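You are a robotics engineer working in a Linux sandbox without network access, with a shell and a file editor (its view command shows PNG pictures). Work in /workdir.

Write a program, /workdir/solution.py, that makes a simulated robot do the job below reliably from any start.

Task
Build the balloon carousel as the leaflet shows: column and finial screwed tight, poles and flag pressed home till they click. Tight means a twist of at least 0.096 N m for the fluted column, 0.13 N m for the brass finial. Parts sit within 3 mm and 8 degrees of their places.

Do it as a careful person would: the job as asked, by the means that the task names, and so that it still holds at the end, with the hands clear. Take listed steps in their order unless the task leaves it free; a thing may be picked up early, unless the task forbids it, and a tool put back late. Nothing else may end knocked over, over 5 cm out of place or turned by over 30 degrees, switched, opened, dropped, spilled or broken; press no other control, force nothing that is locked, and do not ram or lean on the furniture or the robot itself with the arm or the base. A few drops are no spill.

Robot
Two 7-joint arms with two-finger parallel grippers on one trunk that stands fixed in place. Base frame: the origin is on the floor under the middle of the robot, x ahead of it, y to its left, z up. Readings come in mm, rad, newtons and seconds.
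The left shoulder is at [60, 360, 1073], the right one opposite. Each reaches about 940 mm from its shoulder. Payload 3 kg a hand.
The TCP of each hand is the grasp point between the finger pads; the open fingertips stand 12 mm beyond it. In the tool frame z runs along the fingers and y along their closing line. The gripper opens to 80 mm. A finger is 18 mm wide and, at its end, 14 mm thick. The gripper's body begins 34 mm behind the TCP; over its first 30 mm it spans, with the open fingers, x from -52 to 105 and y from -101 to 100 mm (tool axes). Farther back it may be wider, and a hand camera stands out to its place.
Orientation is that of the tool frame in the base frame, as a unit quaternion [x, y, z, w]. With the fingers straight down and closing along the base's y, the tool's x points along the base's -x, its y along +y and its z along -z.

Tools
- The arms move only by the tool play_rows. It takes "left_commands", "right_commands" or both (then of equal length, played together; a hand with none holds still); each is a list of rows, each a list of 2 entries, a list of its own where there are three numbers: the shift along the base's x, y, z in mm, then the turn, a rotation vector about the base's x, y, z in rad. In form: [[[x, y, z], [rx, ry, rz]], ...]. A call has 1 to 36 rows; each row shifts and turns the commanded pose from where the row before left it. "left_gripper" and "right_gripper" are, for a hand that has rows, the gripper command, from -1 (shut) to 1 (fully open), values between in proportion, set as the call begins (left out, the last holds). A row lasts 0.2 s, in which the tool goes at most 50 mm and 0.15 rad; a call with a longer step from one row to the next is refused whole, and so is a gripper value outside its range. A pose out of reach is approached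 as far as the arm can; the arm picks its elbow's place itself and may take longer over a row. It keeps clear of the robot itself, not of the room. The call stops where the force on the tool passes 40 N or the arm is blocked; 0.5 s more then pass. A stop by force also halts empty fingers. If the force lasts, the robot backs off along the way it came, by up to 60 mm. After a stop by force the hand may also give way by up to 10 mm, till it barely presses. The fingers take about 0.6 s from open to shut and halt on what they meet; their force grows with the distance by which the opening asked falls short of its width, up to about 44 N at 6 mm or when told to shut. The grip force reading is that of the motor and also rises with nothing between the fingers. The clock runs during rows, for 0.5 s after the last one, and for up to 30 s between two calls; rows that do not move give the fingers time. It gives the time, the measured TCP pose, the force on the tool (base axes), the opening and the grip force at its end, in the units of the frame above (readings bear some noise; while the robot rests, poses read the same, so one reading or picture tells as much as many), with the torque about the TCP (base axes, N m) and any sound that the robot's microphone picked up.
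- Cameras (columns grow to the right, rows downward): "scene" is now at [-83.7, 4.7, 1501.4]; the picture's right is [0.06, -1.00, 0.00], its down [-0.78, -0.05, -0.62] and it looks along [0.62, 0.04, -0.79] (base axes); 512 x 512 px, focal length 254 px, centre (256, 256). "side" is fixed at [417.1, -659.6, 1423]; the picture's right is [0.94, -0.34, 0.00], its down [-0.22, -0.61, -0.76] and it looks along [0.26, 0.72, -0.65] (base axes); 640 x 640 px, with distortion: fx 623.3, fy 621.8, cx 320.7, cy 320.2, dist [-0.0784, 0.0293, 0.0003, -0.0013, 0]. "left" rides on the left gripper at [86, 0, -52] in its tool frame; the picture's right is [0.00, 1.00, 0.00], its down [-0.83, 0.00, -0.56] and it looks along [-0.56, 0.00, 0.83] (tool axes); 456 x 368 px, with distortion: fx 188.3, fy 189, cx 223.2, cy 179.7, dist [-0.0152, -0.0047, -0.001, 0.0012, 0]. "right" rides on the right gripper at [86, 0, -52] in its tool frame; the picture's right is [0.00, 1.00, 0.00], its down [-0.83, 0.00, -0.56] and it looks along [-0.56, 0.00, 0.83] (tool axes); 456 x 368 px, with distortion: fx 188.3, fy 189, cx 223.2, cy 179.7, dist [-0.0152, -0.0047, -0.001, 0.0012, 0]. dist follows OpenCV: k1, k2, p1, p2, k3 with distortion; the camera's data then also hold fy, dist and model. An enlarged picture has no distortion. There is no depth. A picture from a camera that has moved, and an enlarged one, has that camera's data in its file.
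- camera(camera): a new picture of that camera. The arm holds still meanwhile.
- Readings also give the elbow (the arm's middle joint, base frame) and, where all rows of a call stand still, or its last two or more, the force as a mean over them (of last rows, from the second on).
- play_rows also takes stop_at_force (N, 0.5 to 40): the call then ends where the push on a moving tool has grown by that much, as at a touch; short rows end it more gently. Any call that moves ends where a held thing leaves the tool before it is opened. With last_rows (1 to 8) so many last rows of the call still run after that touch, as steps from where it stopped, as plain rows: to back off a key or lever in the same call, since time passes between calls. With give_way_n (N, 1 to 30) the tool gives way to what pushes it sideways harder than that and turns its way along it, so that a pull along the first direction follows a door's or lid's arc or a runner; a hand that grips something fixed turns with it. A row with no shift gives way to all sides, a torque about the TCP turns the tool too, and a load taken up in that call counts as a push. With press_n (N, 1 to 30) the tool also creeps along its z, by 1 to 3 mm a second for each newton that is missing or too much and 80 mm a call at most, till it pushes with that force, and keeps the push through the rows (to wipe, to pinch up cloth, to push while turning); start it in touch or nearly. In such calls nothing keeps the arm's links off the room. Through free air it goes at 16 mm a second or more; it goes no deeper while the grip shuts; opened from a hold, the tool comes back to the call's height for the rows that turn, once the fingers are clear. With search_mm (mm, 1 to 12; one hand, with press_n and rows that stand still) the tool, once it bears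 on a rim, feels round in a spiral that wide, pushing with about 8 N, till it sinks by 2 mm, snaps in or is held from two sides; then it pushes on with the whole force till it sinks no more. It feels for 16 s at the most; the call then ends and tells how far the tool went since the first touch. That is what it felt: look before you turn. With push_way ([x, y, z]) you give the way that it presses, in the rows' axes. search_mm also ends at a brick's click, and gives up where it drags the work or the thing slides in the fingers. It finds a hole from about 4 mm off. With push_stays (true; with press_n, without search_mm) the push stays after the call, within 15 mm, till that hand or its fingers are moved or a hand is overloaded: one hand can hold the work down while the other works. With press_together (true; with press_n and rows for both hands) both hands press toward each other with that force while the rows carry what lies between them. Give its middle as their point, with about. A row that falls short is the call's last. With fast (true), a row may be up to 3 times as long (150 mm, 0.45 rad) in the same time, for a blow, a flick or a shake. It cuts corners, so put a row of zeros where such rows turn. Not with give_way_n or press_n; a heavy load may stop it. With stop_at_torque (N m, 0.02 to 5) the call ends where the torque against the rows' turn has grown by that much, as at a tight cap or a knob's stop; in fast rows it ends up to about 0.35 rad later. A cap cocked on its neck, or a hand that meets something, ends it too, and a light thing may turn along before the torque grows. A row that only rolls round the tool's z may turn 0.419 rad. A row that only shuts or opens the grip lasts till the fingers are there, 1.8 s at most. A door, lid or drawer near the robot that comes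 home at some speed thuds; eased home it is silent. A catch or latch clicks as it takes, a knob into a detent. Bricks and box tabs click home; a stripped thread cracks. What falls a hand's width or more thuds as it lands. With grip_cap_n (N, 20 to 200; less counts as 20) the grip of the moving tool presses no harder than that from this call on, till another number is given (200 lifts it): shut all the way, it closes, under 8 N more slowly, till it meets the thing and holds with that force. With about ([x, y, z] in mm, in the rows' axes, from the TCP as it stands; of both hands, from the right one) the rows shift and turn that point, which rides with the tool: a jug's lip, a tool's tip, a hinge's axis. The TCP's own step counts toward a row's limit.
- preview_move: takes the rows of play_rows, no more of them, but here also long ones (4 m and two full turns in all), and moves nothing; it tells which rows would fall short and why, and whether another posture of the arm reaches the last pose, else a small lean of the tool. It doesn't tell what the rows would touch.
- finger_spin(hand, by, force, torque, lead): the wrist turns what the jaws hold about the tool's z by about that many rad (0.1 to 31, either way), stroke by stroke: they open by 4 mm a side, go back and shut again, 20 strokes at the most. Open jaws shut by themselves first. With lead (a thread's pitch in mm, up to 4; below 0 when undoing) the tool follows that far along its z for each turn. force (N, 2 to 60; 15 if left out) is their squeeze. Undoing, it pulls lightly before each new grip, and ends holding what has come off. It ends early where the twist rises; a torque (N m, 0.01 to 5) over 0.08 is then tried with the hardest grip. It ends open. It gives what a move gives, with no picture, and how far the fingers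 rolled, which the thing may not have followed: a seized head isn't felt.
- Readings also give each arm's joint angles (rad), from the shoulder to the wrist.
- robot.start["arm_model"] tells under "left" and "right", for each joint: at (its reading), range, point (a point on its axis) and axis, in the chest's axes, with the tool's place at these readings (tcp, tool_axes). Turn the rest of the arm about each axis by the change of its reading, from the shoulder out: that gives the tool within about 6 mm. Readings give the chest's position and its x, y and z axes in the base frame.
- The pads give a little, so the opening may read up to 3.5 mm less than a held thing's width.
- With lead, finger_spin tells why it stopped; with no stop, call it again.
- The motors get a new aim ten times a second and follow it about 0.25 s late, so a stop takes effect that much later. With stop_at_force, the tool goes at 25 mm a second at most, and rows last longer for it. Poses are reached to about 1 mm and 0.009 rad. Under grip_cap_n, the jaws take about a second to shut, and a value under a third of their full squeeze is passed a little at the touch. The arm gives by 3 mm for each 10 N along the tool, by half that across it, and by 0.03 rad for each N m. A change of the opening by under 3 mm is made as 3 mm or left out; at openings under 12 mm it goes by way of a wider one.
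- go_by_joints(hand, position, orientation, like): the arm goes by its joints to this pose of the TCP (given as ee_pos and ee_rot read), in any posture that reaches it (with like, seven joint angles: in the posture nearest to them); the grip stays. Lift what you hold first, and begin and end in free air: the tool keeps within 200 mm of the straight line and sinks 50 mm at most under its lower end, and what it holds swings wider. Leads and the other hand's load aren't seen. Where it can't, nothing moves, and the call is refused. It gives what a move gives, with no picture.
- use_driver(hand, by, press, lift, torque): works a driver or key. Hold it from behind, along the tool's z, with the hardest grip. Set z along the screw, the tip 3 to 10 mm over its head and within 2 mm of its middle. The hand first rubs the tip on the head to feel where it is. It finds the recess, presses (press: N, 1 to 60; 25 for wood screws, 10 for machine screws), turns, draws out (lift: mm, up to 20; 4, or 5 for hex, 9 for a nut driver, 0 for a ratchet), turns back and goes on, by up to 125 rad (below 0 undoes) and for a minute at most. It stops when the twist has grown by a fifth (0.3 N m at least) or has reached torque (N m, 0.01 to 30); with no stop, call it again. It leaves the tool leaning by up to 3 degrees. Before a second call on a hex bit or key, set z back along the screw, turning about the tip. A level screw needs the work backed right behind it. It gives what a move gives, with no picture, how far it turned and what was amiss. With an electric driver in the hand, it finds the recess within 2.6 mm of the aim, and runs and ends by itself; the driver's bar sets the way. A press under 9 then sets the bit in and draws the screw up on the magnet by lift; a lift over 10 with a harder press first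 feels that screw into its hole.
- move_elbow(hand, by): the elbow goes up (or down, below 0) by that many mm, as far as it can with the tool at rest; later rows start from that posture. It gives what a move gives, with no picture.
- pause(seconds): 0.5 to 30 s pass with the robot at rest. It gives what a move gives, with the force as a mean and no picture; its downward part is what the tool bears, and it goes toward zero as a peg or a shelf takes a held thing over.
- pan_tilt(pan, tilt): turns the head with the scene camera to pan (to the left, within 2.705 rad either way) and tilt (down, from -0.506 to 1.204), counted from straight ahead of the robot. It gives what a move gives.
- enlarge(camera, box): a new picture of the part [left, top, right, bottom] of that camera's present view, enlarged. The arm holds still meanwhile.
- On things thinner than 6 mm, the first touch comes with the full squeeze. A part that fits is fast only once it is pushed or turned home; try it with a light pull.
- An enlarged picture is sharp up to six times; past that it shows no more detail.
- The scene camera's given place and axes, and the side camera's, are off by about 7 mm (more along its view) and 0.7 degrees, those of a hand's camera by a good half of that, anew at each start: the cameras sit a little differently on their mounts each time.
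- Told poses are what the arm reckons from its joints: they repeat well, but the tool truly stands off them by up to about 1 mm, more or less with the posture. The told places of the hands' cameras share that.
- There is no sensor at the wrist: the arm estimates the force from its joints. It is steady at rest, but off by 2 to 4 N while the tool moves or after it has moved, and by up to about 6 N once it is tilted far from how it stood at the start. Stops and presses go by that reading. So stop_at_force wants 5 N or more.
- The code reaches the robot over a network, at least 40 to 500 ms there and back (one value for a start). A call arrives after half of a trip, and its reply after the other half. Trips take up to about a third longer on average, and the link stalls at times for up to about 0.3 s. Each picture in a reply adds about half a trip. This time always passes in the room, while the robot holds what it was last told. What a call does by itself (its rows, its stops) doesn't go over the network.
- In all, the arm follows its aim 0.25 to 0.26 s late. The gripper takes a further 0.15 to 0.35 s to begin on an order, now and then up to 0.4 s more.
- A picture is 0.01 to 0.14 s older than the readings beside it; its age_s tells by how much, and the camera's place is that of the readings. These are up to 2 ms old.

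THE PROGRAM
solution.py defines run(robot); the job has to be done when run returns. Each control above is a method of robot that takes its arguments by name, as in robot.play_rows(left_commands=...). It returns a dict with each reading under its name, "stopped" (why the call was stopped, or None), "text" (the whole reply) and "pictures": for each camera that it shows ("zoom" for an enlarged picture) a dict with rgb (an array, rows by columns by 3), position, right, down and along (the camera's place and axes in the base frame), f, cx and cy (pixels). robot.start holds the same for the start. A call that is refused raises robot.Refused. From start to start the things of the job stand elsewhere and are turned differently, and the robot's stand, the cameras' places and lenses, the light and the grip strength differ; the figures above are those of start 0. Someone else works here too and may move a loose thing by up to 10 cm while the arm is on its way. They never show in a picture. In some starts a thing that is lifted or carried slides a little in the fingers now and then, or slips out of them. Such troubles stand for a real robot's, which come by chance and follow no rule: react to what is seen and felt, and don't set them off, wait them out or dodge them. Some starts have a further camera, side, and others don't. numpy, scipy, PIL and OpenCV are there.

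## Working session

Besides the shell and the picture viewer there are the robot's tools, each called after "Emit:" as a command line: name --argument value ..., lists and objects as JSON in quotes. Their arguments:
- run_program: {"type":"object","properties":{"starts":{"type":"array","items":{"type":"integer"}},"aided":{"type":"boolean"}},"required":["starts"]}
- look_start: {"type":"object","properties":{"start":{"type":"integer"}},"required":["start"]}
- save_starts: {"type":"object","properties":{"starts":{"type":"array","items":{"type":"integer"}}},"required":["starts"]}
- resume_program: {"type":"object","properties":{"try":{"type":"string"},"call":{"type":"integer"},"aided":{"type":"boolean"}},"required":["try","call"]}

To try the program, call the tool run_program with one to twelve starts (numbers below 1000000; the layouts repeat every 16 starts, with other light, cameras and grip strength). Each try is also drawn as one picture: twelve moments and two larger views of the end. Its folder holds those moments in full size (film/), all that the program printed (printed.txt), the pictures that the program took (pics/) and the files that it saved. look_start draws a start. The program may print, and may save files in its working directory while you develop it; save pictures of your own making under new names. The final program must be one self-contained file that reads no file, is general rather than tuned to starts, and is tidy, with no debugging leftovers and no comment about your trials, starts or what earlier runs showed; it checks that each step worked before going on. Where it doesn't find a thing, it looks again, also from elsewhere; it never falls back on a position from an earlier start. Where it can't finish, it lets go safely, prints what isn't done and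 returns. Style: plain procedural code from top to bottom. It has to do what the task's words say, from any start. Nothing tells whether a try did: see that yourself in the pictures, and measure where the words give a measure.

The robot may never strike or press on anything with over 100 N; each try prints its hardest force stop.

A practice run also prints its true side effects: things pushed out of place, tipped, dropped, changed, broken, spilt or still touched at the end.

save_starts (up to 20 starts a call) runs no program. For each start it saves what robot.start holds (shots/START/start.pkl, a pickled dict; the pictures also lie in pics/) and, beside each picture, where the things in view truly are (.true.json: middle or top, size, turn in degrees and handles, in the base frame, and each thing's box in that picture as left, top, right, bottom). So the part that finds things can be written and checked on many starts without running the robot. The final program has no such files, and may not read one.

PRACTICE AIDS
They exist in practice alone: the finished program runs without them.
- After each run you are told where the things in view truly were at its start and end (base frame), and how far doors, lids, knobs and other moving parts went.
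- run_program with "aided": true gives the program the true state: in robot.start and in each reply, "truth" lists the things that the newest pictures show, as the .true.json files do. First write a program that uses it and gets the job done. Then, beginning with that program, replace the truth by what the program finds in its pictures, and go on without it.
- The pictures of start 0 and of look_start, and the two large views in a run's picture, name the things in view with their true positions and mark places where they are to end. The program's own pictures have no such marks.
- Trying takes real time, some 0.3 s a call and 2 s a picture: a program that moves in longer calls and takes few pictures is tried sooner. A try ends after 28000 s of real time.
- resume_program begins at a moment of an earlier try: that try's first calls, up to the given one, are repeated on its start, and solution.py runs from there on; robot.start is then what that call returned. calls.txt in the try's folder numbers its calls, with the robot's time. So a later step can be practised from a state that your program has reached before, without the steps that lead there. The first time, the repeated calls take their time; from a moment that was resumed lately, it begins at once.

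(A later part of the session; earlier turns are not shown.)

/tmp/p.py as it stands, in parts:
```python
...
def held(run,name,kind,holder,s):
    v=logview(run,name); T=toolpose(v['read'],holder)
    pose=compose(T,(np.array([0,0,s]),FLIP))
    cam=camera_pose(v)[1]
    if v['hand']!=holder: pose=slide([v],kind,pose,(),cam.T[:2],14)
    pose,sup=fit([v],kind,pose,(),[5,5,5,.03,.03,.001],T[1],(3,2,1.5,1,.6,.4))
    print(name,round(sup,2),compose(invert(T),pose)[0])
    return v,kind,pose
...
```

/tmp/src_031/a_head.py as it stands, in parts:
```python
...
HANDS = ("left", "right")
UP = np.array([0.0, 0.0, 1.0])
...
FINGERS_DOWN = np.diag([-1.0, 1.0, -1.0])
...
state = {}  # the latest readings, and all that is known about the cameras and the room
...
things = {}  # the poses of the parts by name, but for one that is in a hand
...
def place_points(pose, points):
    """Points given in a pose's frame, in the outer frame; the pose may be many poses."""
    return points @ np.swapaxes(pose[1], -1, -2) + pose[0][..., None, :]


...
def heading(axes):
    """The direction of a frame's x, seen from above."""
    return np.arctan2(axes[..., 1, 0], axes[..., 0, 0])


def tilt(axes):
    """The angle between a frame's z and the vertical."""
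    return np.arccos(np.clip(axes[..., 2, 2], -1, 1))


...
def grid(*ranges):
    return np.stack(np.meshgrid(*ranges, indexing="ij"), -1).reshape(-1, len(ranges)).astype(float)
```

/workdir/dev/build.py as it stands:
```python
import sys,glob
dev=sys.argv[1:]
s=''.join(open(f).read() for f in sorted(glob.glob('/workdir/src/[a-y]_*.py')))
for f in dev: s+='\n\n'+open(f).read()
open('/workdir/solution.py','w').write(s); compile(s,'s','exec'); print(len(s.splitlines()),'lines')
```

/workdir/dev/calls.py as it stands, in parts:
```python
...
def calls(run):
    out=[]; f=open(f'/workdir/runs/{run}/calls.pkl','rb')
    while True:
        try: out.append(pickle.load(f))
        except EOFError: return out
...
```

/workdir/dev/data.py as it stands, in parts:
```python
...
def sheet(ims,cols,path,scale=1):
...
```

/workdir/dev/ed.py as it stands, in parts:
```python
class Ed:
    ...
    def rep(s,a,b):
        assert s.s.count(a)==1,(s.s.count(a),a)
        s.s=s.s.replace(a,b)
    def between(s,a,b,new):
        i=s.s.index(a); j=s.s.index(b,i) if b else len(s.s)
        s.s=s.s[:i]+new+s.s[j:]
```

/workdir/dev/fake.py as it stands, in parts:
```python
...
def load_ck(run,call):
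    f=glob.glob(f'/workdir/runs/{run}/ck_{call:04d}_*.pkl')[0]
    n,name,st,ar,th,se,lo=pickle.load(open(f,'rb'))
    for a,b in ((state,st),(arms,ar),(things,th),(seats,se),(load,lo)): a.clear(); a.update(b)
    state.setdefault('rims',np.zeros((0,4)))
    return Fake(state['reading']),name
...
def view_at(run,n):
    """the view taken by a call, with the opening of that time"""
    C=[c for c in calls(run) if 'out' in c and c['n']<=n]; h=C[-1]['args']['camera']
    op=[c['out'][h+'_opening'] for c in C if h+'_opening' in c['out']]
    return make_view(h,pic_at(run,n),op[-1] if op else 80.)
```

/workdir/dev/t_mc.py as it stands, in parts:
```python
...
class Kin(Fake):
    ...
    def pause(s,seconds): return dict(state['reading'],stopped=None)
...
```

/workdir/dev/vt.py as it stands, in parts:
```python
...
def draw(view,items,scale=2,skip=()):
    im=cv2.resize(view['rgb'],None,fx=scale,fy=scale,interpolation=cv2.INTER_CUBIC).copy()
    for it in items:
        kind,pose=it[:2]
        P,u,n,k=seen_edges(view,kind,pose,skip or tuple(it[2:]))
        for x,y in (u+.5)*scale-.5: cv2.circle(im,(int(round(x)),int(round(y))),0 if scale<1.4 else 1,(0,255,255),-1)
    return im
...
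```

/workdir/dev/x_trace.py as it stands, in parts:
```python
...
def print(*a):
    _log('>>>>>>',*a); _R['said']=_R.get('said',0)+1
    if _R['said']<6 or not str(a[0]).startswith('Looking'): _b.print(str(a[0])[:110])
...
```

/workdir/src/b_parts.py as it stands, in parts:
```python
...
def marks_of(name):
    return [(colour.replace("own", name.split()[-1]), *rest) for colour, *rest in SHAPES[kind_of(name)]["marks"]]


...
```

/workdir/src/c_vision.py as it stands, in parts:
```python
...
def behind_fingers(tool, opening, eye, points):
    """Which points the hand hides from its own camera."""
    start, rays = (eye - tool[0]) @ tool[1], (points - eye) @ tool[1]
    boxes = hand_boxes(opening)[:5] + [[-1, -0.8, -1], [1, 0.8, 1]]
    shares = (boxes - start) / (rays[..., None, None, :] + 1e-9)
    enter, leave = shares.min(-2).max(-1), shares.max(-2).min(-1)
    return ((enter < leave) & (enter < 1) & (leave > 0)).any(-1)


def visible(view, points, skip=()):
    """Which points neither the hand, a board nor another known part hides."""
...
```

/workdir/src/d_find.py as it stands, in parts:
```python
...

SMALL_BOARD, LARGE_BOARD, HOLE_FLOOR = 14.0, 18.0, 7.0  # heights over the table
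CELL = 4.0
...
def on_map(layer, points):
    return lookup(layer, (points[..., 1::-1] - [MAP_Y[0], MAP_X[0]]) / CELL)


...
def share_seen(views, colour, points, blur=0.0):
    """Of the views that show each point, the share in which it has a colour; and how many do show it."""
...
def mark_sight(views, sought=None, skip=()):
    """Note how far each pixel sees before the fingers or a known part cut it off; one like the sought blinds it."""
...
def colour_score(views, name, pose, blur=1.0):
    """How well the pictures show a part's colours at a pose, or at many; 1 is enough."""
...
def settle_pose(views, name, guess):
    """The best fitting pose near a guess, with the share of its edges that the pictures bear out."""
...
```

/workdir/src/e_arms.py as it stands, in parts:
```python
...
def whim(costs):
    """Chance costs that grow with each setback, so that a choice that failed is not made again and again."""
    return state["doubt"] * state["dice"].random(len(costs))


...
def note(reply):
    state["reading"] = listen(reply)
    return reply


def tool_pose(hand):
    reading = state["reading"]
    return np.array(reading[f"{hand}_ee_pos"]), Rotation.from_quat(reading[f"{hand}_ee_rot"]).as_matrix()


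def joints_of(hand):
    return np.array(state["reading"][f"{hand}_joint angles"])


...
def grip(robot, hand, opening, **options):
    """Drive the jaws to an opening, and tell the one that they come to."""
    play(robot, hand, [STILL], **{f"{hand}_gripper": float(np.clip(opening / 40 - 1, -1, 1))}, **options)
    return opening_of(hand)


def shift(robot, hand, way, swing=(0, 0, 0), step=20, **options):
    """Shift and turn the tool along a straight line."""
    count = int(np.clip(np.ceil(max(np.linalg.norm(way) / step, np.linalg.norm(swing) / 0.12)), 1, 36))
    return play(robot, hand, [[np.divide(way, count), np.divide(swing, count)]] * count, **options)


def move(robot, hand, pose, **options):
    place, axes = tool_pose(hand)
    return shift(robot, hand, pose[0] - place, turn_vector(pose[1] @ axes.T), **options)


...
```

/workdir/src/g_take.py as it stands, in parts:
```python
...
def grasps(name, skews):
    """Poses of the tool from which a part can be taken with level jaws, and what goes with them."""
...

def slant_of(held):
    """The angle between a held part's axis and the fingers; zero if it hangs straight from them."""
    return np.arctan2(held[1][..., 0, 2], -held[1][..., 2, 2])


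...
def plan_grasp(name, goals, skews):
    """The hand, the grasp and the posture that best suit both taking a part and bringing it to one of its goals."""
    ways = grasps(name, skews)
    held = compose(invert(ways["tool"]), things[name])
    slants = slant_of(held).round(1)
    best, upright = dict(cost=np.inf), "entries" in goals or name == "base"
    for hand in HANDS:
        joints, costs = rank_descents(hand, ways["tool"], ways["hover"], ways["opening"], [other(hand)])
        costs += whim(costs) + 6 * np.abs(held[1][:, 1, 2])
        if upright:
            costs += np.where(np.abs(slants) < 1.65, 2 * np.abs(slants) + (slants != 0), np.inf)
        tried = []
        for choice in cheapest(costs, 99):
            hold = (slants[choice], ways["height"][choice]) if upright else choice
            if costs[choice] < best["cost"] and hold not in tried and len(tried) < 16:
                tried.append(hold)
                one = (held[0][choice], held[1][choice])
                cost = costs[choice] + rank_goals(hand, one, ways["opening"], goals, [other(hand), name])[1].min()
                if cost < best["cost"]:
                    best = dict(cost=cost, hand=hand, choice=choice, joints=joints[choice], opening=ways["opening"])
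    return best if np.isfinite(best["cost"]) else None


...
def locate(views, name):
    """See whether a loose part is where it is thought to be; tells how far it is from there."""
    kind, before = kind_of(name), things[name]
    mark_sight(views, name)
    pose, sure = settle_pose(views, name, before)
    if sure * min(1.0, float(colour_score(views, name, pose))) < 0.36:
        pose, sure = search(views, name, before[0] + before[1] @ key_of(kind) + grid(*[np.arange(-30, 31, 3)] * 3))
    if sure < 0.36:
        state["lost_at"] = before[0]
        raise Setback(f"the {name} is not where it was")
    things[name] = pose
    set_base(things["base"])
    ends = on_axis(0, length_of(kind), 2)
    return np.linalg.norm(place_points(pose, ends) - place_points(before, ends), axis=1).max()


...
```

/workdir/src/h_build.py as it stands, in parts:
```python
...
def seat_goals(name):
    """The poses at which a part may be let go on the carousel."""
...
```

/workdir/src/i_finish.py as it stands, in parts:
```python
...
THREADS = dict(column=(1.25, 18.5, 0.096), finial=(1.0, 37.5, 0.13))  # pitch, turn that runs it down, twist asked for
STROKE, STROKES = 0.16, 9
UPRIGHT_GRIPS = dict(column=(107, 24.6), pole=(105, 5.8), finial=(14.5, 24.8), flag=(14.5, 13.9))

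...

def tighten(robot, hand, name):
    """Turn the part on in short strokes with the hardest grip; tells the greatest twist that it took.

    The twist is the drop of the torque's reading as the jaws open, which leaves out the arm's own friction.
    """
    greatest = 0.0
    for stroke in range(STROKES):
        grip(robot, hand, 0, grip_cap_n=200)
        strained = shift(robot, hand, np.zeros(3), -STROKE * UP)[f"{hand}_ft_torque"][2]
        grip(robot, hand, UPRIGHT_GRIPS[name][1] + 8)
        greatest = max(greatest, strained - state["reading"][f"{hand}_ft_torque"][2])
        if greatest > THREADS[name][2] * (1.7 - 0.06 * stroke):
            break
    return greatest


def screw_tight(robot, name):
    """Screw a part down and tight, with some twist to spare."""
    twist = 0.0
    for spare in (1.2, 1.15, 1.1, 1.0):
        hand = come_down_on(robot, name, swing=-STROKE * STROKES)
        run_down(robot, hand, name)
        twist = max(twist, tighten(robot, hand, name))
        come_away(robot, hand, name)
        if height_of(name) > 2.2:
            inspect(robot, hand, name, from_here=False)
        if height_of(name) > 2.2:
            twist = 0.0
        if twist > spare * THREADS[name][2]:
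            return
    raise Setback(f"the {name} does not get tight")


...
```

Emit:
resume_program --try "032_start78" --call 95 --aided true

```text
start 78: the program ran to its end; ended at 292 s after 85 calls; force stops 0; side effects: cr column is still touched; picture: runs/038_start78/film.png
truly, at the start (base frame, mm): carousel base middle [660.0, 58.0, 747.0], turned -24.0 degrees; little balloon middle [571.0, -63.0, 745.0], turned 177.0 degrees; little balloon middle [554.0, -225.0, 745.0], turned -167.0 degrees; little balloon middle [653.0, -246.0, 745.0], turned -143.0 degrees; little balloon middle [828.0, 118.0, 745.0], turned 43.0 degrees; striped canopy middle [654.0, 367.0, 739.0], turned -57.0 degrees; fluted column middle [822.0, 273.0, 803.0], turned -89.0 degrees; brass pole middle [647.0, -122.0, 788.0], turned -88.0 degrees; brass pole middle [707.0, -119.0, 788.0], turned -88.0 degrees; brass pole middle [767.0, -116.0, 788.0], turned -88.0 degrees; brass pole middle [826.0, -114.0, 788.0], turned -88.0 degrees; brass finial middle [831.0, 426.0, 734.0], turned -57.0 degrees; little flag middle [625.0, 191.0, 725.0], turned -159.0 degrees; carousel parts board middle [738.0, -150.0, 738.0], turned -88.0 degrees
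truly, at the end (base frame, mm): carousel base middle [660.0, 60.0, 747.0], turned -33.0 degrees; little balloon middle [571.0, -63.0, 745.0], turned 177.0 degrees; little balloon middle [554.0, -225.0, 745.0], turned -167.0 degrees; little balloon middle [653.0, -246.0, 745.0], turned -143.0 degrees; little balloon middle [828.0, 118.0, 745.0], turned 43.0 degrees; striped canopy middle [654.0, 367.0, 739.0], turned -57.0 degrees; fluted column middle [660.0, 60.0, 832.0], turned -119.0 degrees; brass pole middle [647.0, -122.0, 788.0], turned -88.0 degrees; brass pole middle [707.0, -119.0, 788.0], turned -88.0 degrees; brass pole middle [767.0, -116.0, 788.0], turned -88.0 degrees; brass pole middle [826.0, -114.0, 788.0], turned -88.0 degrees; brass finial middle [831.0, 426.0, 734.0], turned -57.0 degrees; little flag middle [625.0, 191.0, 725.0], turned -159.0 degrees; carousel parts board middle [738.0, -150.0, 738.0], turned -88.0 degrees; carousel leaflet middle [974.0, 50.0, 853.0], turned -91.0 degrees; peg board middle [822.0, 328.0, 732.0], turned -89.0 degrees
fluted column [-24.0, -93.0, -57.0]
0 22.4 0.12 0.3 [-24.0, -104.0, -57.0] [] None
1 22.0 0.28 0.7 [-27.0, -113.0, -57.0] [] None
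2 22.4 0.27 -0.4 [-33.0, -119.0, -57.0] [] None
3 22.4 0.14 4.2 [-33.0, -119.0, -57.0] [] None
4 22.8 0.39 7.0 [-33.0, -119.0, -57.0] [] None
5 22.4 0.28 9.4 [-33.0, -119.0, -57.0] [] None
6 22.8 0.23 11.1 [-33.0, -119.0, -57.0] [] None
7 22.8 0.34 11.1 [-33.0, -119.0, -57.0] [] None
8 22.4 0.25 13.3 [-33.0, -119.0, -57.0] [] None
9 23.2 0.23 16.4 [-33.0, -119.0, -57.0] [] None
10 22.4 0.43 18.3 [-33.0, -119.0, -57.0] [] None
11 22.8 0.20 20.7 [-33.0, -119.0, -57.0] [] None
```

Emit:
resume_program --try "032_start82" --call 422 --aided true

```text
start 82: the program ran to its end; ended at 929 s after 85 calls; force stops 0; side effects: none; picture: runs/039_start82/film.png
truly, at the start (base frame, mm): carousel base middle [678.0, 9.0, 747.0], turned 118.0 degrees; little balloon middle [815.0, -121.0, 745.0], turned 113.0 degrees; little balloon middle [536.0, -207.0, 745.0], turned 134.0 degrees; little balloon middle [679.0, -248.0, 763.0], turned 145.0 degrees; little balloon middle [844.0, -50.0, 745.0], turned 89.0 degrees; striped canopy middle [656.0, 197.0, 739.0], turned 65.0 degrees; fluted column middle [824.0, 231.0, 803.0], turned -83.0 degrees; brass pole middle [623.0, -196.0, 788.0], turned -90.0 degrees; brass pole middle [683.0, -196.0, 788.0], turned -90.0 degrees; brass pole middle [743.0, -196.0, 788.0], turned -90.0 degrees; brass pole middle [803.0, -197.0, 788.0], turned -90.0 degrees; brass finial middle [793.0, 425.0, 734.0], turned 109.0 degrees; little flag middle [717.0, 398.0, 726.0], turned -82.0 degrees; carousel parts board middle [712.0, -228.0, 738.0], turned -90.0 degrees; hat band middle [795.0, -430.0, 726.0], turned -90.0 degrees; peg board middle [817.0, 286.0, 732.0], turned -83.0 degrees
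truly, at the end (base frame, mm): carousel base middle [677.0, 9.0, 747.0], turned 118.0 degrees; little balloon middle [633.0, 23.0, 805.0], turned 119.0 degrees; little balloon middle [691.0, 53.0, 805.0], turned -104.0 degrees; little balloon middle [664.0, -34.0, 805.0], turned 63.0 degrees; little balloon middle [722.0, -5.0, 805.0], turned 154.0 degrees; striped canopy middle [677.0, 10.0, 873.0], turned 27.0 degrees; fluted column middle [677.0, 9.0, 832.0], turned -109.0 degrees; brass pole middle [634.0, 23.0, 812.0], turned -100.0 degrees; brass pole middle [721.0, -5.0, 812.0], turned -126.0 degrees; brass pole middle [691.0, 53.0, 812.0], turned -46.0 degrees; brass pole middle [664.0, -35.0, 812.0], turned 97.0 degrees; brass finial middle [677.0, 9.0, 906.0], turned -48.0 degrees; little flag middle [717.0, 398.0, 726.0], turned -82.0 degrees; carousel parts board middle [713.0, -228.0, 738.0], turned -90.0 degrees; carousel leaflet middle [1002.0, 29.0, 853.0], turned -90.0 degrees; peg board middle [817.0, 286.0, 732.0], turned -83.0 degrees
brass finial [118.0, -108.0, 61.0]
0 24.1 0.08 -0.4 [118.0, -108.0, 50.0] [] None
1 24.1 0.00 -2.0 [118.0, -108.0, 47.0] [] None
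2 23.7 0.27 -1.1 [118.0, -108.0, 38.0] [] None
3 23.7 0.19 4.5 [118.0, -108.0, 33.0] [] None
4 24.1 0.08 2.8 [118.0, -108.0, 21.0] [] None
5 24.1 0.24 3.1 [118.0, -109.0, 12.0] [] None
6 23.7 0.11 5.1 [118.0, -109.0, 2.0] [] None
7 23.7 0.08 4.7 [118.0, -109.0, -9.0] [] None
8 23.7 0.19 5.2 [118.0, -109.0, -20.0] [] None
9 23.7 0.16 4.8 [118.0, -109.0, -31.0] [] None
10 23.7 0.13 3.7 [118.0, -109.0, -41.0] [] None
11 23.7 0.27 -0.2 [118.0, -109.0, -48.0] [] None
```

```bash
cd /workdir; cat > /tmp/x_tw.py <<'E'
_listen=listen
def listen(reply):
    h=re.findall('heard.*',reply.get('text',''))
    if h: print('   ',h)
    return _listen(reply)
def run(robot):
    note(robot.pause(seconds=0.5))
    hand=min(HANDS,key=lambda h:tool_pose(h)[0][2])
    part='brass finial' if tool_pose(hand)[0][2]>890 else 'fluted column'
    def yaws():
        t={x['name']:x for x in listen(robot.camera(camera=hand))['truth']}
        t.update({x['name']:x for x in listen(robot.camera(camera='scene'))['truth']})
        return [t.get(n,{}).get('yaw') for n in ('carousel base','fluted column','brass finial')],t['brass finial']['foot_top_z'],t['brass finial']['tilt'],t['striped canopy']['foot_top_z']
    print(part,yaws())
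    shift(robot,hand,-2*UP)
    home=tool_pose(hand)[0]
    for s in range(12):
        w=grip(robot,hand,0,grip_cap_n=200)
        if s>2: shift(robot,hand,-3*UP)
        b=shift(robot,hand,np.zeros(3),-0.22*UP)
        grip(robot,hand,32.6); c=state['reading']
        print(s,w,'%.2f'%(b[hand+'_ft_torque'][2]-c[hand+'_ft_torque'][2]),b[hand+'_force'][2],b[hand+'_ee_pos'],yaws(),b['stopped'])
        shift(robot,hand,home-tool_pose(hand)[0],(0.2*6 if s==5 else 0)*UP)
E
python3 dev/build.py /tmp/x_tw.py
```

```text
2255 lines
```

Emit:
resume_program --try "032_start82" --call 422 --aided true

```text
start 82: the program ran to its end; ended at 928 s after 85 calls; force stops 0; side effects: none; picture: runs/040_start82/film.png
truly, at the start (base frame, mm): carousel base middle [678.0, 9.0, 747.0], turned 118.0 degrees; little balloon middle [815.0, -121.0, 745.0], turned 113.0 degrees; little balloon middle [536.0, -207.0, 745.0], turned 134.0 degrees; little balloon middle [679.0, -248.0, 763.0], turned 145.0 degrees; little balloon middle [844.0, -50.0, 745.0], turned 89.0 degrees; striped canopy middle [656.0, 197.0, 739.0], turned 65.0 degrees; fluted column middle [824.0, 231.0, 803.0], turned -83.0 degrees; brass pole middle [623.0, -196.0, 788.0], turned -90.0 degrees; brass pole middle [683.0, -196.0, 788.0], turned -90.0 degrees; brass pole middle [743.0, -196.0, 788.0], turned -90.0 degrees; brass pole middle [803.0, -197.0, 788.0], turned -90.0 degrees; brass finial middle [793.0, 425.0, 734.0], turned 109.0 degrees; little flag middle [717.0, 398.0, 726.0], turned -82.0 degrees; carousel parts board middle [712.0, -228.0, 738.0], turned -90.0 degrees; hat band middle [795.0, -430.0, 726.0], turned -90.0 degrees; peg board middle [817.0,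 286.0, 732.0], turned -83.0 degrees
truly, at the end (base frame, mm): carousel base middle [677.0, 9.0, 747.0], turned 118.0 degrees; little balloon middle [633.0, 23.0, 805.0], turned 120.0 degrees; little balloon middle [690.0, 54.0, 805.0], turned -104.0 degrees; little balloon middle [664.0, -34.0, 805.0], turned 64.0 degrees; little balloon middle [721.0, -4.0, 805.0], turned 155.0 degrees; striped canopy middle [677.0, 10.0, 873.0], turned 28.0 degrees; fluted column middle [677.0, 9.0, 832.0], turned -109.0 degrees; brass pole middle [633.0, 23.0, 812.0], turned -100.0 degrees; brass pole middle [721.0, -4.0, 812.0], turned -125.0 degrees; brass pole middle [691.0, 53.0, 812.0], turned -46.0 degrees; brass pole middle [664.0, -35.0, 812.0], turned 97.0 degrees; brass finial middle [677.0, 9.0, 906.0], turned -45.0 degrees; little flag middle [717.0, 398.0, 726.0], turned -82.0 degrees; carousel parts board middle [713.0, -228.0, 738.0], turned -90.0 degrees; carousel leaflet middle [1002.0, 29.0, 853.0], turned -90.0 degrees; peg board middle [817.0, 286.0, 732.0], turned -83.0 degrees
brass finial ([118.0, -108.0, 61.0], [892.0, 921.0], 0, [854.0, 892.0])
0 24.1 0.08 -0.4 [676.4, 10.1, 905.4] ([118.0, -108.0, 50.0], [892.0, 921.0], 0, [854.0, 892.0]) None
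1 24.1 0.00 -2.0 [676.5, 11.0, 905.6] ([118.0, -108.0, 47.0], [892.0, 921.0], 0, [854.0, 892.0]) None
2 23.7 0.24 -1.7 [676.7, 10.7, 906.5] ([118.0, -108.0, 38.0], [892.0, 921.0], 0, [854.0, 892.0]) None
3 23.7 0.20 5.1 [676.9, 10.7, 904.7] ([118.0, -108.0, 33.0], [892.0, 921.0], 0, [854.0, 892.0]) None
4 24.1 0.10 4.8 [676.9, 11.4, 902.7] ([118.0, -108.0, 21.0], [892.0, 921.0], 0, [854.0, 892.0]) None
5 24.1 0.24 4.2 [677.0, 11.4, 902.4] ([118.0, -108.0, 12.0], [892.0, 921.0], 0, [854.0, 892.0]) None
6 23.7 0.21 5.6 [675.0, 10.8, 902.2] ([118.0, -108.0, 3.0], [892.0, 921.0], 0, [854.0, 892.0]) None
7 23.7 0.08 4.4 [675.8, 10.7, 902.5] ([118.0, -108.0, -8.0], [892.0, 921.0], 0, [854.0, 892.0]) None
8 23.7 0.21 5.3 [676.9, 10.3, 902.5] ([118.0, -109.0, -19.0], [892.0, 921.0], 0, [854.0, 892.0]) None
9 23.7 0.16 3.6 [676.7, 11.7, 902.5] ([118.0, -109.0, -30.0], [892.0, 921.0], 0, [854.0, 892.0]) None
10 23.7 0.21 5.5 [677.0, 11.2, 902.2] ([118.0, -109.0, -40.0], [892.0, 921.0], 0, [854.0, 892.0]) None
11 23.7 0.26 3.1 [676.7, 11.7, 902.0] ([118.0, -109.0, -45.0], [892.0, 921.0], 0, [854.0, 892.0]) None
```

```bash
cd /workdir; cat > /tmp/x_tw.py <<'E'
_listen=listen
def listen(reply):
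    h=re.findall('heard.*',reply.get('text',''))
    if h: print('   ',h)
    return _listen(reply)
def run(robot):
    note(robot.pause(seconds=0.5))
    hand=min(HANDS,key=lambda h:tool_pose(h)[0][2])
    def yaws():
        t={x['name']:x for x in listen(robot.camera(camera='scene'))['truth']}
        return [t.get(n,{}).get('yaw') for n in ('carousel base','fluted column','brass finial','striped canopy')]
    print(yaws(),joints_of(hand))
    shift(robot,hand,-3.5*UP)
    home=tool_pose(hand)
    for s in range(60):
        way=0.3 if s<8 else -0.22
        w=grip(robot,hand,0,grip_cap_n=200)
        shift(robot,hand,-1.5*UP)
        b=shift(robot,hand,np.zeros(3),way*UP)
        grip(robot,hand,32.6); c=state['reading']
        print(s,w,'%.2f'%(b[hand+'_ft_torque'][2]-c[hand+'_ft_torque'][2]),b[hand+'_force'][2],b[hand+'_ee_pos'][2],yaws(),b['stopped'] or '')
        if s%4==3: move(robot,hand,home)
        else: shift(robot,hand,home[0]-tool_pose(hand)[0])
E
python3 dev/build.py /tmp/x_tw.py
```

```text
2255 lines
```

Emit:
resume_program --try "032_start82" --call 422 --aided true

```text
start 82: the program ran to its end; ended at 1242 s after 363 calls; force stops 0; side effects: none; picture: runs/041_start82/film.png
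truly, at the start (base frame, mm): carousel base middle [678.0, 9.0, 747.0], turned 118.0 degrees; little balloon middle [815.0, -121.0, 745.0], turned 113.0 degrees; little balloon middle [536.0, -207.0, 745.0], turned 134.0 degrees; little balloon middle [679.0, -248.0, 763.0], turned 145.0 degrees; little balloon middle [844.0, -50.0, 745.0], turned 89.0 degrees; striped canopy middle [656.0, 197.0, 739.0], turned 65.0 degrees; fluted column middle [824.0, 231.0, 803.0], turned -83.0 degrees; brass pole middle [623.0, -196.0, 788.0], turned -90.0 degrees; brass pole middle [683.0, -196.0, 788.0], turned -90.0 degrees; brass pole middle [743.0, -196.0, 788.0], turned -90.0 degrees; brass pole middle [803.0, -197.0, 788.0], turned -90.0 degrees; brass finial middle [793.0, 425.0, 734.0], turned 109.0 degrees; little flag middle [717.0, 398.0, 726.0], turned -82.0 degrees; carousel parts board middle [712.0, -228.0, 738.0], turned -90.0 degrees; hat band middle [795.0, -430.0, 726.0], turned -90.0 degrees; peg board middle [817.0, 286.0, 732.0], turned -83.0 degrees
truly, at the end (base frame, mm): carousel base middle [676.0, 11.0, 747.0], turned 117.0 degrees; little balloon middle [632.0, 25.0, 805.0], turned 118.0 degrees; little balloon middle [662.0, -32.0, 805.0], turned 62.0 degrees; little balloon middle [720.0, -3.0, 805.0], turned 154.0 degrees; striped canopy middle [676.0, 11.0, 873.0], turned 25.0 degrees; fluted column middle [676.0, 10.0, 832.0], turned -110.0 degrees; brass pole middle [633.0, 25.0, 812.0], turned -101.0 degrees; brass pole middle [720.0, -4.0, 812.0], turned -127.0 degrees; brass pole middle [691.0, 54.0, 812.0], turned -48.0 degrees; brass pole middle [662.0, -33.0, 812.0], turned 96.0 degrees; brass finial middle [676.0, 10.0, 906.0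], turned 25.0 degrees; little flag middle [717.0, 398.0, 726.0], turned -82.0 degrees; carousel parts board middle [713.0, -228.0, 738.0], turned -90.0 degrees; carousel leaflet middle [1002.0, 29.0, 853.0], turned -90.0 degrees; peg board middle [817.0, 286.0, 732.0], turned -83.0 degrees
24.1 0.05 4.9 903.2 [118.0, -108.0, 135.0, 27.0] 
13 24.1 -0.01 3.8 903.4 [118.0, -108.0, 123.0, 27.0] 
14 24.1 -0.07 4.6 903.4 [118.0, -108.0, 110.0, 27.0] 
15 24.1 0.00 3.3 903.5 [118.0, -108.0, 98.0, 27.0] 
16 24.4 0.02 2.8 901.7 [118.0, -108.0, 85.0, 27.0] 
17 24.4 0.00 1.3 901.6 [118.0, -108.0, 73.0, 27.0] 
18 24.4 0.05 3.3 903.6 [118.0, -108.0, 62.0, 27.0] 
19 24.1 0.08 1.9 903.1 [118.0, -108.0, 58.0, 26.0] 
20 24.1 0.05 -0.3 903.5 [118.0, -108.0, 54.0, 26.0] 
21 23.7 0.17 2.9 903.5 [118.0, -108.0, 48.0, 26.0] 
22 23.7 0.20 3.2 903.4 [118.0, -108.0, 37.0, 26.0] 
23 23.7 0.25 2.6 903.0 [118.0, -108.0, 32.0, 26.0] 
24 24.1 0.18 2.5 903.6 [118.0, -108.0, 32.0, 26.0] 
25 24.4 0.07 2.2 903.3 [118.0, -108.0, 32.0, 26.0] 
26 24.1 0.10 3.2 902.9 [118.0, -108.0, 32.0, 26.0] 
27 23.3 0.25 4.5 903.7 [118.0, -108.0, 32.0, 26.0] 
28 24.1 0.06 1.3 903.8 [118.0, -108.0, 31.0, 26.0] 
29 24.4 -0.05 2.4 903.4 [118.0, -108.0, 31.0, 26.0] 
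30 24.1 0.09 0.7 903.5 [118.0, -108.0, 31.0, 26.0] 
31 23.7 0.33 3.2 903.9 [117.0, -110.0, 29.0, 25.0] 
32 23.7 0.26 0.9 901.9 [117.0, -110.0, 29.0, 25.0] 
33 24.4 0.07 1.7 902.6 [117.0, -110.0, 29.0, 25.0] 
34 24.4 0.06 2.9 903.5 [117.0, -110.0, 29.0, 25.0] 
35 23.7 0.33 2.3 903.8 [117.0, -110.0, 29.0, 25.0] 
36 23.7 0.27 1.6 903.7 [117.0, -110.0, 28.0, 25.0] 
37 24.4 0.07 2.4 903.3 [117.0, -110.0, 28.0, 25.0] 
38 24.4 0.07 2.1 903.2 [117.0, -110.0, 28.0, 25.0] 
39 23.7 0.27 3.0 902.9 [117.0, -110.0, 28.0, 25.0] 
40 23.7 0.23 1.5 903.3 [117.0, -110.0, 28.0, 25.0] 
41 24.4 0.04 0.3 903.2 [117.0, -110.0, 28.0, 25.0] 
42 24.4 0.07 0.1 903.4 [117.0, -110.0, 28.0, 25.0] 
43 23.7 0.28 3.3 903.1 [117.0, -110.0, 27.0, 25.0] 
44 23.7 0.20 3.3 902.6 [117.0, -110.0, 27.0, 25.0] 
45 24.4 0.11 2.7 902.3 [117.0, -110.0, 27.0, 25.0] 
46 24.1 0.06 1.9 904.4 [117.0, -110.0, 27.0, 25.0] 
47 23.7 0.41 3.9 901.9 [117.0, -110.0, 27.0, 25.0] 
48 23.7 0.18 3.7 903.9 [117.0, -110.0, 27.0, 25.0] 
49 24.4 0.14 2.6 903.4 [117.0, -110.0, 27.0, 25.0] 
50 24.4 0.11 3.0 903.3 [117.0, -110.0, 27.0, 25.0] 
51 23.7 0.25 2.7 903.2 [117.0, -110.0, 26.0, 25.0] 
52 23.7 0.20 1.4 903.3 [117.0, -110.0, 26.0, 25.0] 
53 24.4 0.06 3.5 902.9 [117.0, -110.0, 26.0, 25.0] 
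54 24.4 0.05 3.7 902.7 [117.0, -110.0, 26.0, 25.0] 
55 23.7 0.26 3.6 903.5 [117.0, -110.0, 26.0, 25.0] 
56 23.7 0.33 3.8 902.7 [117.0, -110.0, 26.0, 25.0] 
57 24.1 0.23 3.5 903.6 [117.0, -110.0, 25.0, 25.0] 
58 24.4 0.03 2.4 903.7 [117.0, -110.0, 25.0, 25.0] 
59 23.7 0.30 4.6 903.3 [117.0, -110.0, 25.0, 25.0]
```

```bash
cd /workdir; cat runs/041_start82/printed.txt
```

```text
[118.0, -108.0, 61.0, 29.0] [ 0.492  0.668  0.026  1.524 -0.007  0.953  0.552]
0 24.1 -0.07 3.0 903.9 [118.0, -108.0, 78.0, 29.0] 
1 24.1 -0.02 0.6 904.0 [118.0, -108.0, 95.0, 29.0] 
2 24.1 0.00 2.7 903.6 [118.0, -108.0, 113.0, 28.0] 
3 24.1 0.05 1.2 902.2 [118.0, -108.0, 130.0, 29.0] 
4 24.1 0.07 1.9 901.5 [118.0, -108.0, 147.0, 29.0] 
5 24.1 0.00 -1.4 902.6 [118.0, -108.0, 163.0, 29.0] 
6 24.1 -0.01 0.5 902.4 [118.0, -108.0, -180.0, 29.0] 
7 24.1 0.01 1.7 902.5 [118.0, -108.0, -163.0, 29.0] 
8 23.7 -0.02 2.4 901.6 [118.0, -108.0, -175.0, 26.0] 
9 23.7 -0.08 3.2 904.2 [118.0, -108.0, 172.0, 27.0] 
10 23.7 -0.04 3.5 903.2 [118.0, -108.0, 160.0, 27.0] 
11 23.7 0.13 4.0 903.5 [118.0, -108.0, 148.0, 27.0] 
12 24.1 0.05 4.9 903.2 [118.0, -108.0, 135.0, 27.0] 
13 24.1 -0.01 3.8 903.4 [118.0, -108.0, 123.0, 27.0] 
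14 24.1 -0.07 4.6 903.4 [118.0, -108.0, 110.0, 27.0] 
15 24.1 0.00 3.3 903.5 [118.0, -108.0, 98.0, 27.0] 
16 24.4 0.02 2.8 901.7 [118.0, -108.0, 85.0, 27.0] 
17 24.4 0.00 1.3 901.6 [118.0, -108.0, 73.0, 27.0] 
18 24.4 0.05 3.3 903.6 [118.0, -108.0, 62.0, 27.0] 
19 24.1 0.08 1.9 903.1 [118.0, -108.0, 58.0, 26.0] 
20 24.1 0.05 -0.3 903.5 [118.0, -108.0, 54.0, 26.0] 
21 23.7 0.17 2.9 903.5 [118.0, -108.0, 48.0, 26.0] 
22 23.7 0.20 3.2 903.4 [118.0, -108.0, 37.0, 26.0] 
23 23.7 0.25 2.6 903.0 [118.0, -108.0, 32.0, 26.0] 
24 24.1 0.18 2.5 903.6 [118.0, -108.0, 32.0, 26.0] 
25 24.4 0.07 2.2 903.3 [118.0, -108.0, 32.0, 26.0] 
26 24.1 0.10 3.2 902.9 [118.0, -108.0, 32.0, 26.0] 
27 23.3 0.25 4.5 903.7 [118.0, -108.0, 32.0, 26.0] 
28 24.1 0.06 1.3 903.8 [118.0, -108.0, 31.0, 26.0] 
29 24.4 -0.05 2.4 903.4 [118.0, -108.0, 31.0, 26.0] 
30 24.1 0.09 0.7 903.5 [118.0, -108.0, 31.0, 26.0] 
31 23.7 0.33 3.2 903.9 [117.0, -110.0, 29.0, 25.0] 
32 23.7 0.26 0.9 901.9 [117.0, -110.0, 29.0, 25.0] 
33 24.4 0.07 1.7 902.6 [117.0, -110.0, 29.0, 25.0] 
34 24.4 0.06 2.9 903.5 [117.0, -110.0, 29.0, 25.0] 
35 23.7 0.33 2.3 903.8 [117.0, -110.0, 29.0, 25.0] 
36 23.7 0.27 1.6 903.7 [117.0, -110.0, 28.0, 25.0] 
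37 24.4 0.07 2.4 903.3 [117.0, -110.0, 28.0, 25.0] 
38 24.4 0.07 2.1 903.2 [117.0, -110.0, 28.0, 25.0] 
39 23.7 0.27 3.0 902.9 [117.0, -110.0, 28.0, 25.0] 
40 23.7 0.23 1.5 903.3 [117.0, -110.0, 28.0, 25.0] 
41 24.4 0.04 0.3 903.2 [117.0, -110.0, 28.0, 25.0] 
42 24.4 0.07 0.1 903.4 [117.0, -110.0, 28.0, 25.0] 
43 23.7 0.28 3.3 903.1 [117.0, -110.0, 27.0, 25.0] 
44 23.7 0.20 3.3 902.6 [117.0, -110.0, 27.0, 25.0] 
45 24.4 0.11 2.7 902.3 [117.0, -110.0, 27.0, 25.0] 
46 24.1 0.06 1.9 904.4 [117.0, -110.0, 27.0, 25.0] 
47 23.7 0.41 3.9 901.9 [117.0, -110.0, 27.0, 25.0] 
48 23.7 0.18 3.7 903.9 [117.0, -110.0, 27.0, 25.0] 
49 24.4 0.14 2.6 903.4 [117.0, -110.0, 27.0, 25.0] 
50 24.4 0.11 3.0 903.3 [117.0, -110.0, 27.0, 25.0] 
51 23.7 0.25 2.7 903.2 [117.0, -110.0, 26.0, 25.0] 
52 23.7 0.20 1.4 903.3 [117.0, -110.0, 26.0, 25.0] 
53 24.4 0.06 3.5 902.9 [117.0, -110.0, 26.0, 25.0] 
54 24.4 0.05 3.7 902.7 [117.0, -110.0, 26.0, 25.0] 
55 23.7 0.26 3.6 903.5 [117.0, -110.0, 26.0, 25.0] 
56 23.7 0.33 3.8 902.7 [117.0, -110.0, 26.0, 25.0] 
57 24.1 0.23 3.5 903.6 [117.0, -110.0, 25.0, 25.0] 
58 24.4 0.03 2.4 903.7 [117.0, -110.0, 25.0, 25.0] 
59 23.7 0.30 4.6 903.3 [117.0, -110.0, 25.0, 25.0] 
```

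```bash
cd /workdir; python3 - <<'E'
import sys,glob,os
sys.path.insert(0,'/workdir/dev')
from calls import calls
out=[]
for d in sorted(glob.glob('/workdir/runs/0*')):
    run=os.path.basename(d)
    if not os.path.exists(d+'/calls.pkl') or int(run[:3])<27: continue
    seq=[c for c in calls(run) if 'tighten' in c['stack'] and 'out' in c]
    if seq: out.append((run[9:],max(seq[0]['out']['left_grip_force'],seq[0]['out']['right_grip_force'])))
print(out)
E
cat > /tmp/h2.py <<'E'
exec(open('/workdir/dev/fake.py').read())
def sh(p): return f"{p[0].round(1)} z{p[1][:,2].round(2)} t{np.degrees(tilt(p[1])):.1f}"
run='032_start85'; print(sorted(glob.glob(f'/workdir/runs/{run}/ck_*'))[-9:])
load_ck(run,561); ims=[]
for n in (561,602,643):
    v=view_at(run,n); name='flag'
    mark_sight([v],name); p,s=settle_pose([v],name,things[name]); print(sh(things[name]),sh(p),s,colour_score([v],name,p),[share_seen([v],c,place_points(p,pts),1.0)[0].mean().round(2) for c,pts,_ in marks_of(name)])
    ims.append(draw(v,[('flag',p,name)],1))
sheet(ims,3,'/tmp/v.png')
E
python3 dev/build.py; python3 /tmp/h2.py
```

```text
[('60', 42.1), ('61', 28.0), ('62', 24.7), ('63', 42.8), ('64', 34.2), ('65', 26.8), ('66', 38.1), ('67', 40.0), ('68', 42.8), ('69', 30.7), ('70', 25.8), ('71', 41.3), ('72', 42.8), ('73', 23.4), ('74', 27.7), ('75', 23.4), ('80', 38.6), ('83', 26.9), ('76', 33.7), ('77', 35.4), ('78', 33.8), ('79', 40.8), ('81', 43.0), ('82', 34.1), ('84', 28.1), ('85', 24.0), ('86', 40.3), ('87', 34.8), ('88', 32.8), ('91', 31.5)]
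2230 lines
['/workdir/runs/032_start85/ck_0485_finial.pkl', '/workdir/runs/032_start85/ck_0494_putfinial.pkl', '/workdir/runs/032_start85/ck_0553_flag.pkl', '/workdir/runs/032_start85/ck_0561_setback.pkl', '/workdir/runs/032_start85/ck_0594_flag.pkl', '/workdir/runs/032_start85/ck_0602_setback.pkl', '/workdir/runs/032_start85/ck_0635_flag.pkl', '/workdir/runs/032_start85/ck_0695_putflag.pkl', '/workdir/runs/032_start85/ck_0775_end.pkl']
[864.7 270.2 729.6] z[ 0.98 -0.11 -0.18] t100.1 [866.8 270.1 727.8] z[ 0.98 -0.09 -0.17] t100.0 0.60485485193824 0.5228629173163988 [np.float64(0.53), np.float64(0.75), np.float64(0.02)]
[864.7 270.2 729.6] z[ 0.98 -0.11 -0.18] t100.1 [866.7 270.  727.6] z[ 0.98 -0.09 -0.17] t100.0 0.5992799048452907 0.5629746256500127 [np.float64(0.54), np.float64(0.75), np.float64(0.03)]
[864.7 270.2 729.6] z[ 0.98 -0.11 -0.18] t100.1 [864.5 270.  729.2] z[ 0.98 -0.09 -0.17] t99.5 0.5439660123593484 0.592790029728794 [np.float64(0.56), np.float64(0.75), np.float64(0.03)]
```

View /tmp/v.png

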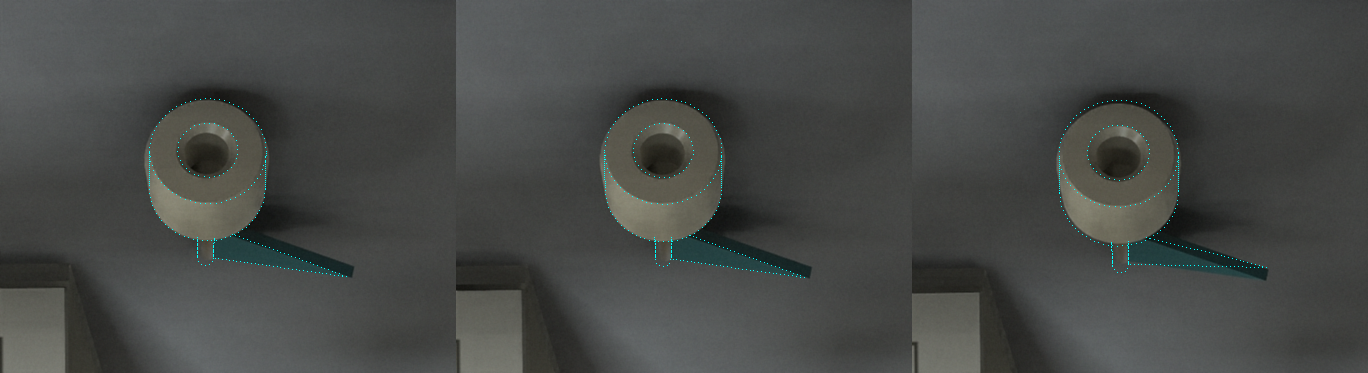

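```bash
cd /workdir; cp -r src /tmp/src_032; python3 - <<'E'
import sys
sys.path.insert(0,'/workdir/dev')
from ed import Ed
with Ed('src/i_finish.py') as e:
    e.rep("STROKE, STROKES = 0.16, 9","STROKE, STROKES = 0.2, 12")
    e.rep("column=(107, 24.6)","column=(105.3, 24.6)")
    e.between("def tighten(","def screw_tight(",'''def tighten(robot, hand, name):
    """Turn the part on in short strokes with the hardest grip; tells a twist that it took in three of them.

    The twist is the drop of the torque's reading as the jaws open, which leaves out the arm's own friction.
    The jaws slip before a thread comes to harm.
    """
    twists, width = [0.0] * 3, UPRIGHT_GRIPS[name][1]
    for _ in range(STROKES):
        if grip(robot, hand, 0, grip_cap_n=200) < width - 5 or state["reading"]["stopped"]:
            break
        strained = shift(robot, hand, np.zeros(3), -STROKE * UP)[f"{hand}_ft_torque"][2]
        grip(robot, hand, width + 8)
        twists = sorted([*twists, strained - state["reading"][f"{hand}_ft_torque"][2]])[1:]
        if twists[0] > 1.55 * THREADS[name][2]:
            break
    return twists[0]


''')
    e.rep("for spare in (1.2, 1.15, 1.1, 1.0):","for spare in (1.3, 1.2, 1.1, 1.0):")
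with Ed('src/g_take.py') as e:
    e.rep('''    if sure * min(1.0, float(colour_score(views, name, pose))) < 0.36:
        pose, sure = search''','''    if sure * min(1.0, float(colour_score(views, name, pose))) ** 0.5 < 0.36:
        pose, sure = search''')
    e.rep('''def slant_of(held):''','''def among_pegs(tool, opening):
    """For many poses of the tool, whether a fingertip is down where the pegs of a board may stand."""
    tips = place_points(tool, grid([-9, 9], np.array([-1, 1]) * (opening / 2 + 12), [12]))
    return ((on_map(state["boards"], tips) > 0) & (tips[..., 2] < state["table"] + PEG_TOP)).sum(-1) > 0


def slant_of(held):''')
    e.rep('''costs += whim(costs) + 6 * np.abs(held[1][:, 1, 2])''','''costs += whim(costs) + 6 * np.abs(held[1][:, 1, 2]) + 1.5 * among_pegs(ways["tool"], ways["opening"])''')
    e.rep(".sum(-1) > 0\n\n\ndef slant_of",".any(-1)\n\n\ndef slant_of")
with Ed('src/d_find.py') as e:
    e.rep("SMALL_BOARD, LARGE_BOARD, HOLE_FLOOR = 14.0, 18.0, 7.0","SMALL_BOARD, LARGE_BOARD, HOLE_FLOOR, PEG_TOP = 14.0, 18.0, 7.0, 36.0")
E
sed -n 1,75p src/i_finish.py | tail -30; cat dev/ed.py; python3 dev/build.py; cat > /tmp/h3.py <<'E'
exec(open('/workdir/dev/fake.py').read())
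run='032_start84'; print([f[-24:] for f in sorted(glob.glob(f'/workdir/runs/{run}/ck_*yellow*'))])
f=sorted(glob.glob(f'/workdir/runs/{run}/ck_*balloonyellow*'))[0]
load_ck(run,int(f.split('ck_')[1][:4])); name='balloon yellow'
ways=grasps(name,(0,)); a=among_pegs(ways['tool'],ways['opening']).reshape(24,9); print(a[:,4].astype(int))
p=plan_grasp(name,seat_goals(name),(0,)); print(p['hand'],divmod(p['choice'],9),p['cost'])
for n in (320,360,403):
    c=[c for c in calls(run) if c['n']==n][0]['out']; print(np.degrees(heading(Rotation.from_quat(c['right_ee_rot']).as_matrix()@FINGERS_DOWN))/15%24)
E
python3 /tmp/h3.py;  python3 - <<'E'
import sys
sys.path.insert(0,'/workdir/dev')
from calls import calls
for run in ('028_start75','028_start73'):
    seq=[c['n'] for c in calls(run) if 'tighten' in c['stack']]
    print(run,[n for n in seq if n-1 not in seq])
E
```

```text
    """Spin the part between the jaws down its thread till the twist rises."""
    lead, turns, _ = THREADS[name]
    (place, axes), wrist, height, total = tool_pose(hand), joints_of(hand)[6], height_of(name), 0.0
    for _ in range(8):
        text = note(robot.finger_spin(hand=hand, by=13, force=20, torque=0.1, lead=lead))["text"]
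        total += sum(map(float, re.findall(r"fingers rolled: *(-?[\d.]*\d)", text)))
        shift(robot, hand, np.zeros(3), sense_of(hand) * (joints_of(hand)[6] - wrist) * UP)
        sunk = min(total * lead / (2 * np.pi), height)
        set_seat(name, height - sunk)
        steer(robot, hand, (place - sunk * UP, axes))
        if "rose to the torque" in text or total > turns + 12:
            break


def tighten(robot, hand, name):
    """Turn the part on in short strokes with the hardest grip; tells a twist that it took in three of them.

    The twist is the drop of the torque's reading as the jaws open, which leaves out the arm's own friction.
    The jaws slip before a thread comes to harm.
    """
    twists, width = [0.0] * 3, UPRIGHT_GRIPS[name][1]
    for _ in range(STROKES):
        if grip(robot, hand, 0, grip_cap_n=200) < width - 5 or state["reading"]["stopped"]:
            break
        strained = shift(robot, hand, np.zeros(3), -STROKE * UP)[f"{hand}_ft_torque"][2]
        grip(robot, hand, width + 8)
        twists = sorted([*twists, strained - state["reading"][f"{hand}_ft_torque"][2]])[1:]
        if twists[0] > 1.55 * THREADS[name][2]:
            break
    return twists[0]
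class Ed:
    def __init__(s,p): s.p='/workdir/'+p; s.s=open(s.p).read()
    def __enter__(s): return s
    def __exit__(s,t,*a):
        if t is None: open(s.p,'w').write(s.s)
    def rep(s,a,b):
        assert s.s.count(a)==1,(s.s.count(a),a)
        s.s=s.s.replace(a,b)
    def between(s,a,b,new):
        i=s.s.index(a); j=s.s.index(b,i) if b else len(s.s)
        s.s=s.s[:i]+new+s.s[j:]
2238 lines
['k_0309_balloonyellow.pkl', 'k_0351_balloonyellow.pkl', 'k_0392_balloonyellow.pkl', '406_putballoonyellow.pkl']
[1 0 0 1 1 1 1 1 1 1 1 1 1 0 0 1 1 1 1 1 1 1 1 1]
right (np.int64(1), np.int64(4)) 3.9547807536913417
6.986171358330948
19.007636569712176
21.00517927083479
028_start75 [119, 480]
028_start73 [119, 636]
```

```bash
cd /workdir; cat > /tmp/x_tw.py <<'E'
_listen=listen
def listen(reply):
    h=re.findall('heard.*',reply.get('text',''))
    if h: print('   ',h)
    return _listen(reply)
def run(robot):
    note(robot.pause(seconds=0.5))
    hand=min(HANDS,key=lambda h:tool_pose(h)[0][2])
    name='finial' if tool_pose(hand)[0][2]>890 else 'column'
    def yaws():
        t={x['name']:x for x in listen(robot.camera(camera='scene'))['truth']}
        return [t.get(n,{}).get('yaw') for n in ('carousel base','fluted column','brass finial')]
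    print(yaws(),joints_of(hand))
    home=tool_pose(hand)
    t0=state['reading']['time']
    print('tighten',tighten(robot,hand,name),yaws(),state['reading']['time']-t0)
    move(robot,hand,home)
    print('tighten again',tighten(robot,hand,name),yaws())
    move(robot,hand,home)
    def stroke(way,cap=200):
        w=grip(robot,hand,0,grip_cap_n=cap)
        b=shift(robot,hand,np.zeros(3),way*UP)
        grip(robot,hand,32.6); c=state['reading']
        print(w,'%.2f'%(b[hand+'_ft_torque'][2]-c[hand+'_ft_torque'][2]),yaws(),b['stopped'] or '')
    for s in range(9): stroke(0.2)
    for s in range(16): stroke(-0.14)
E
python3 dev/build.py /tmp/x_tw.py
```

```text
2266 lines
```

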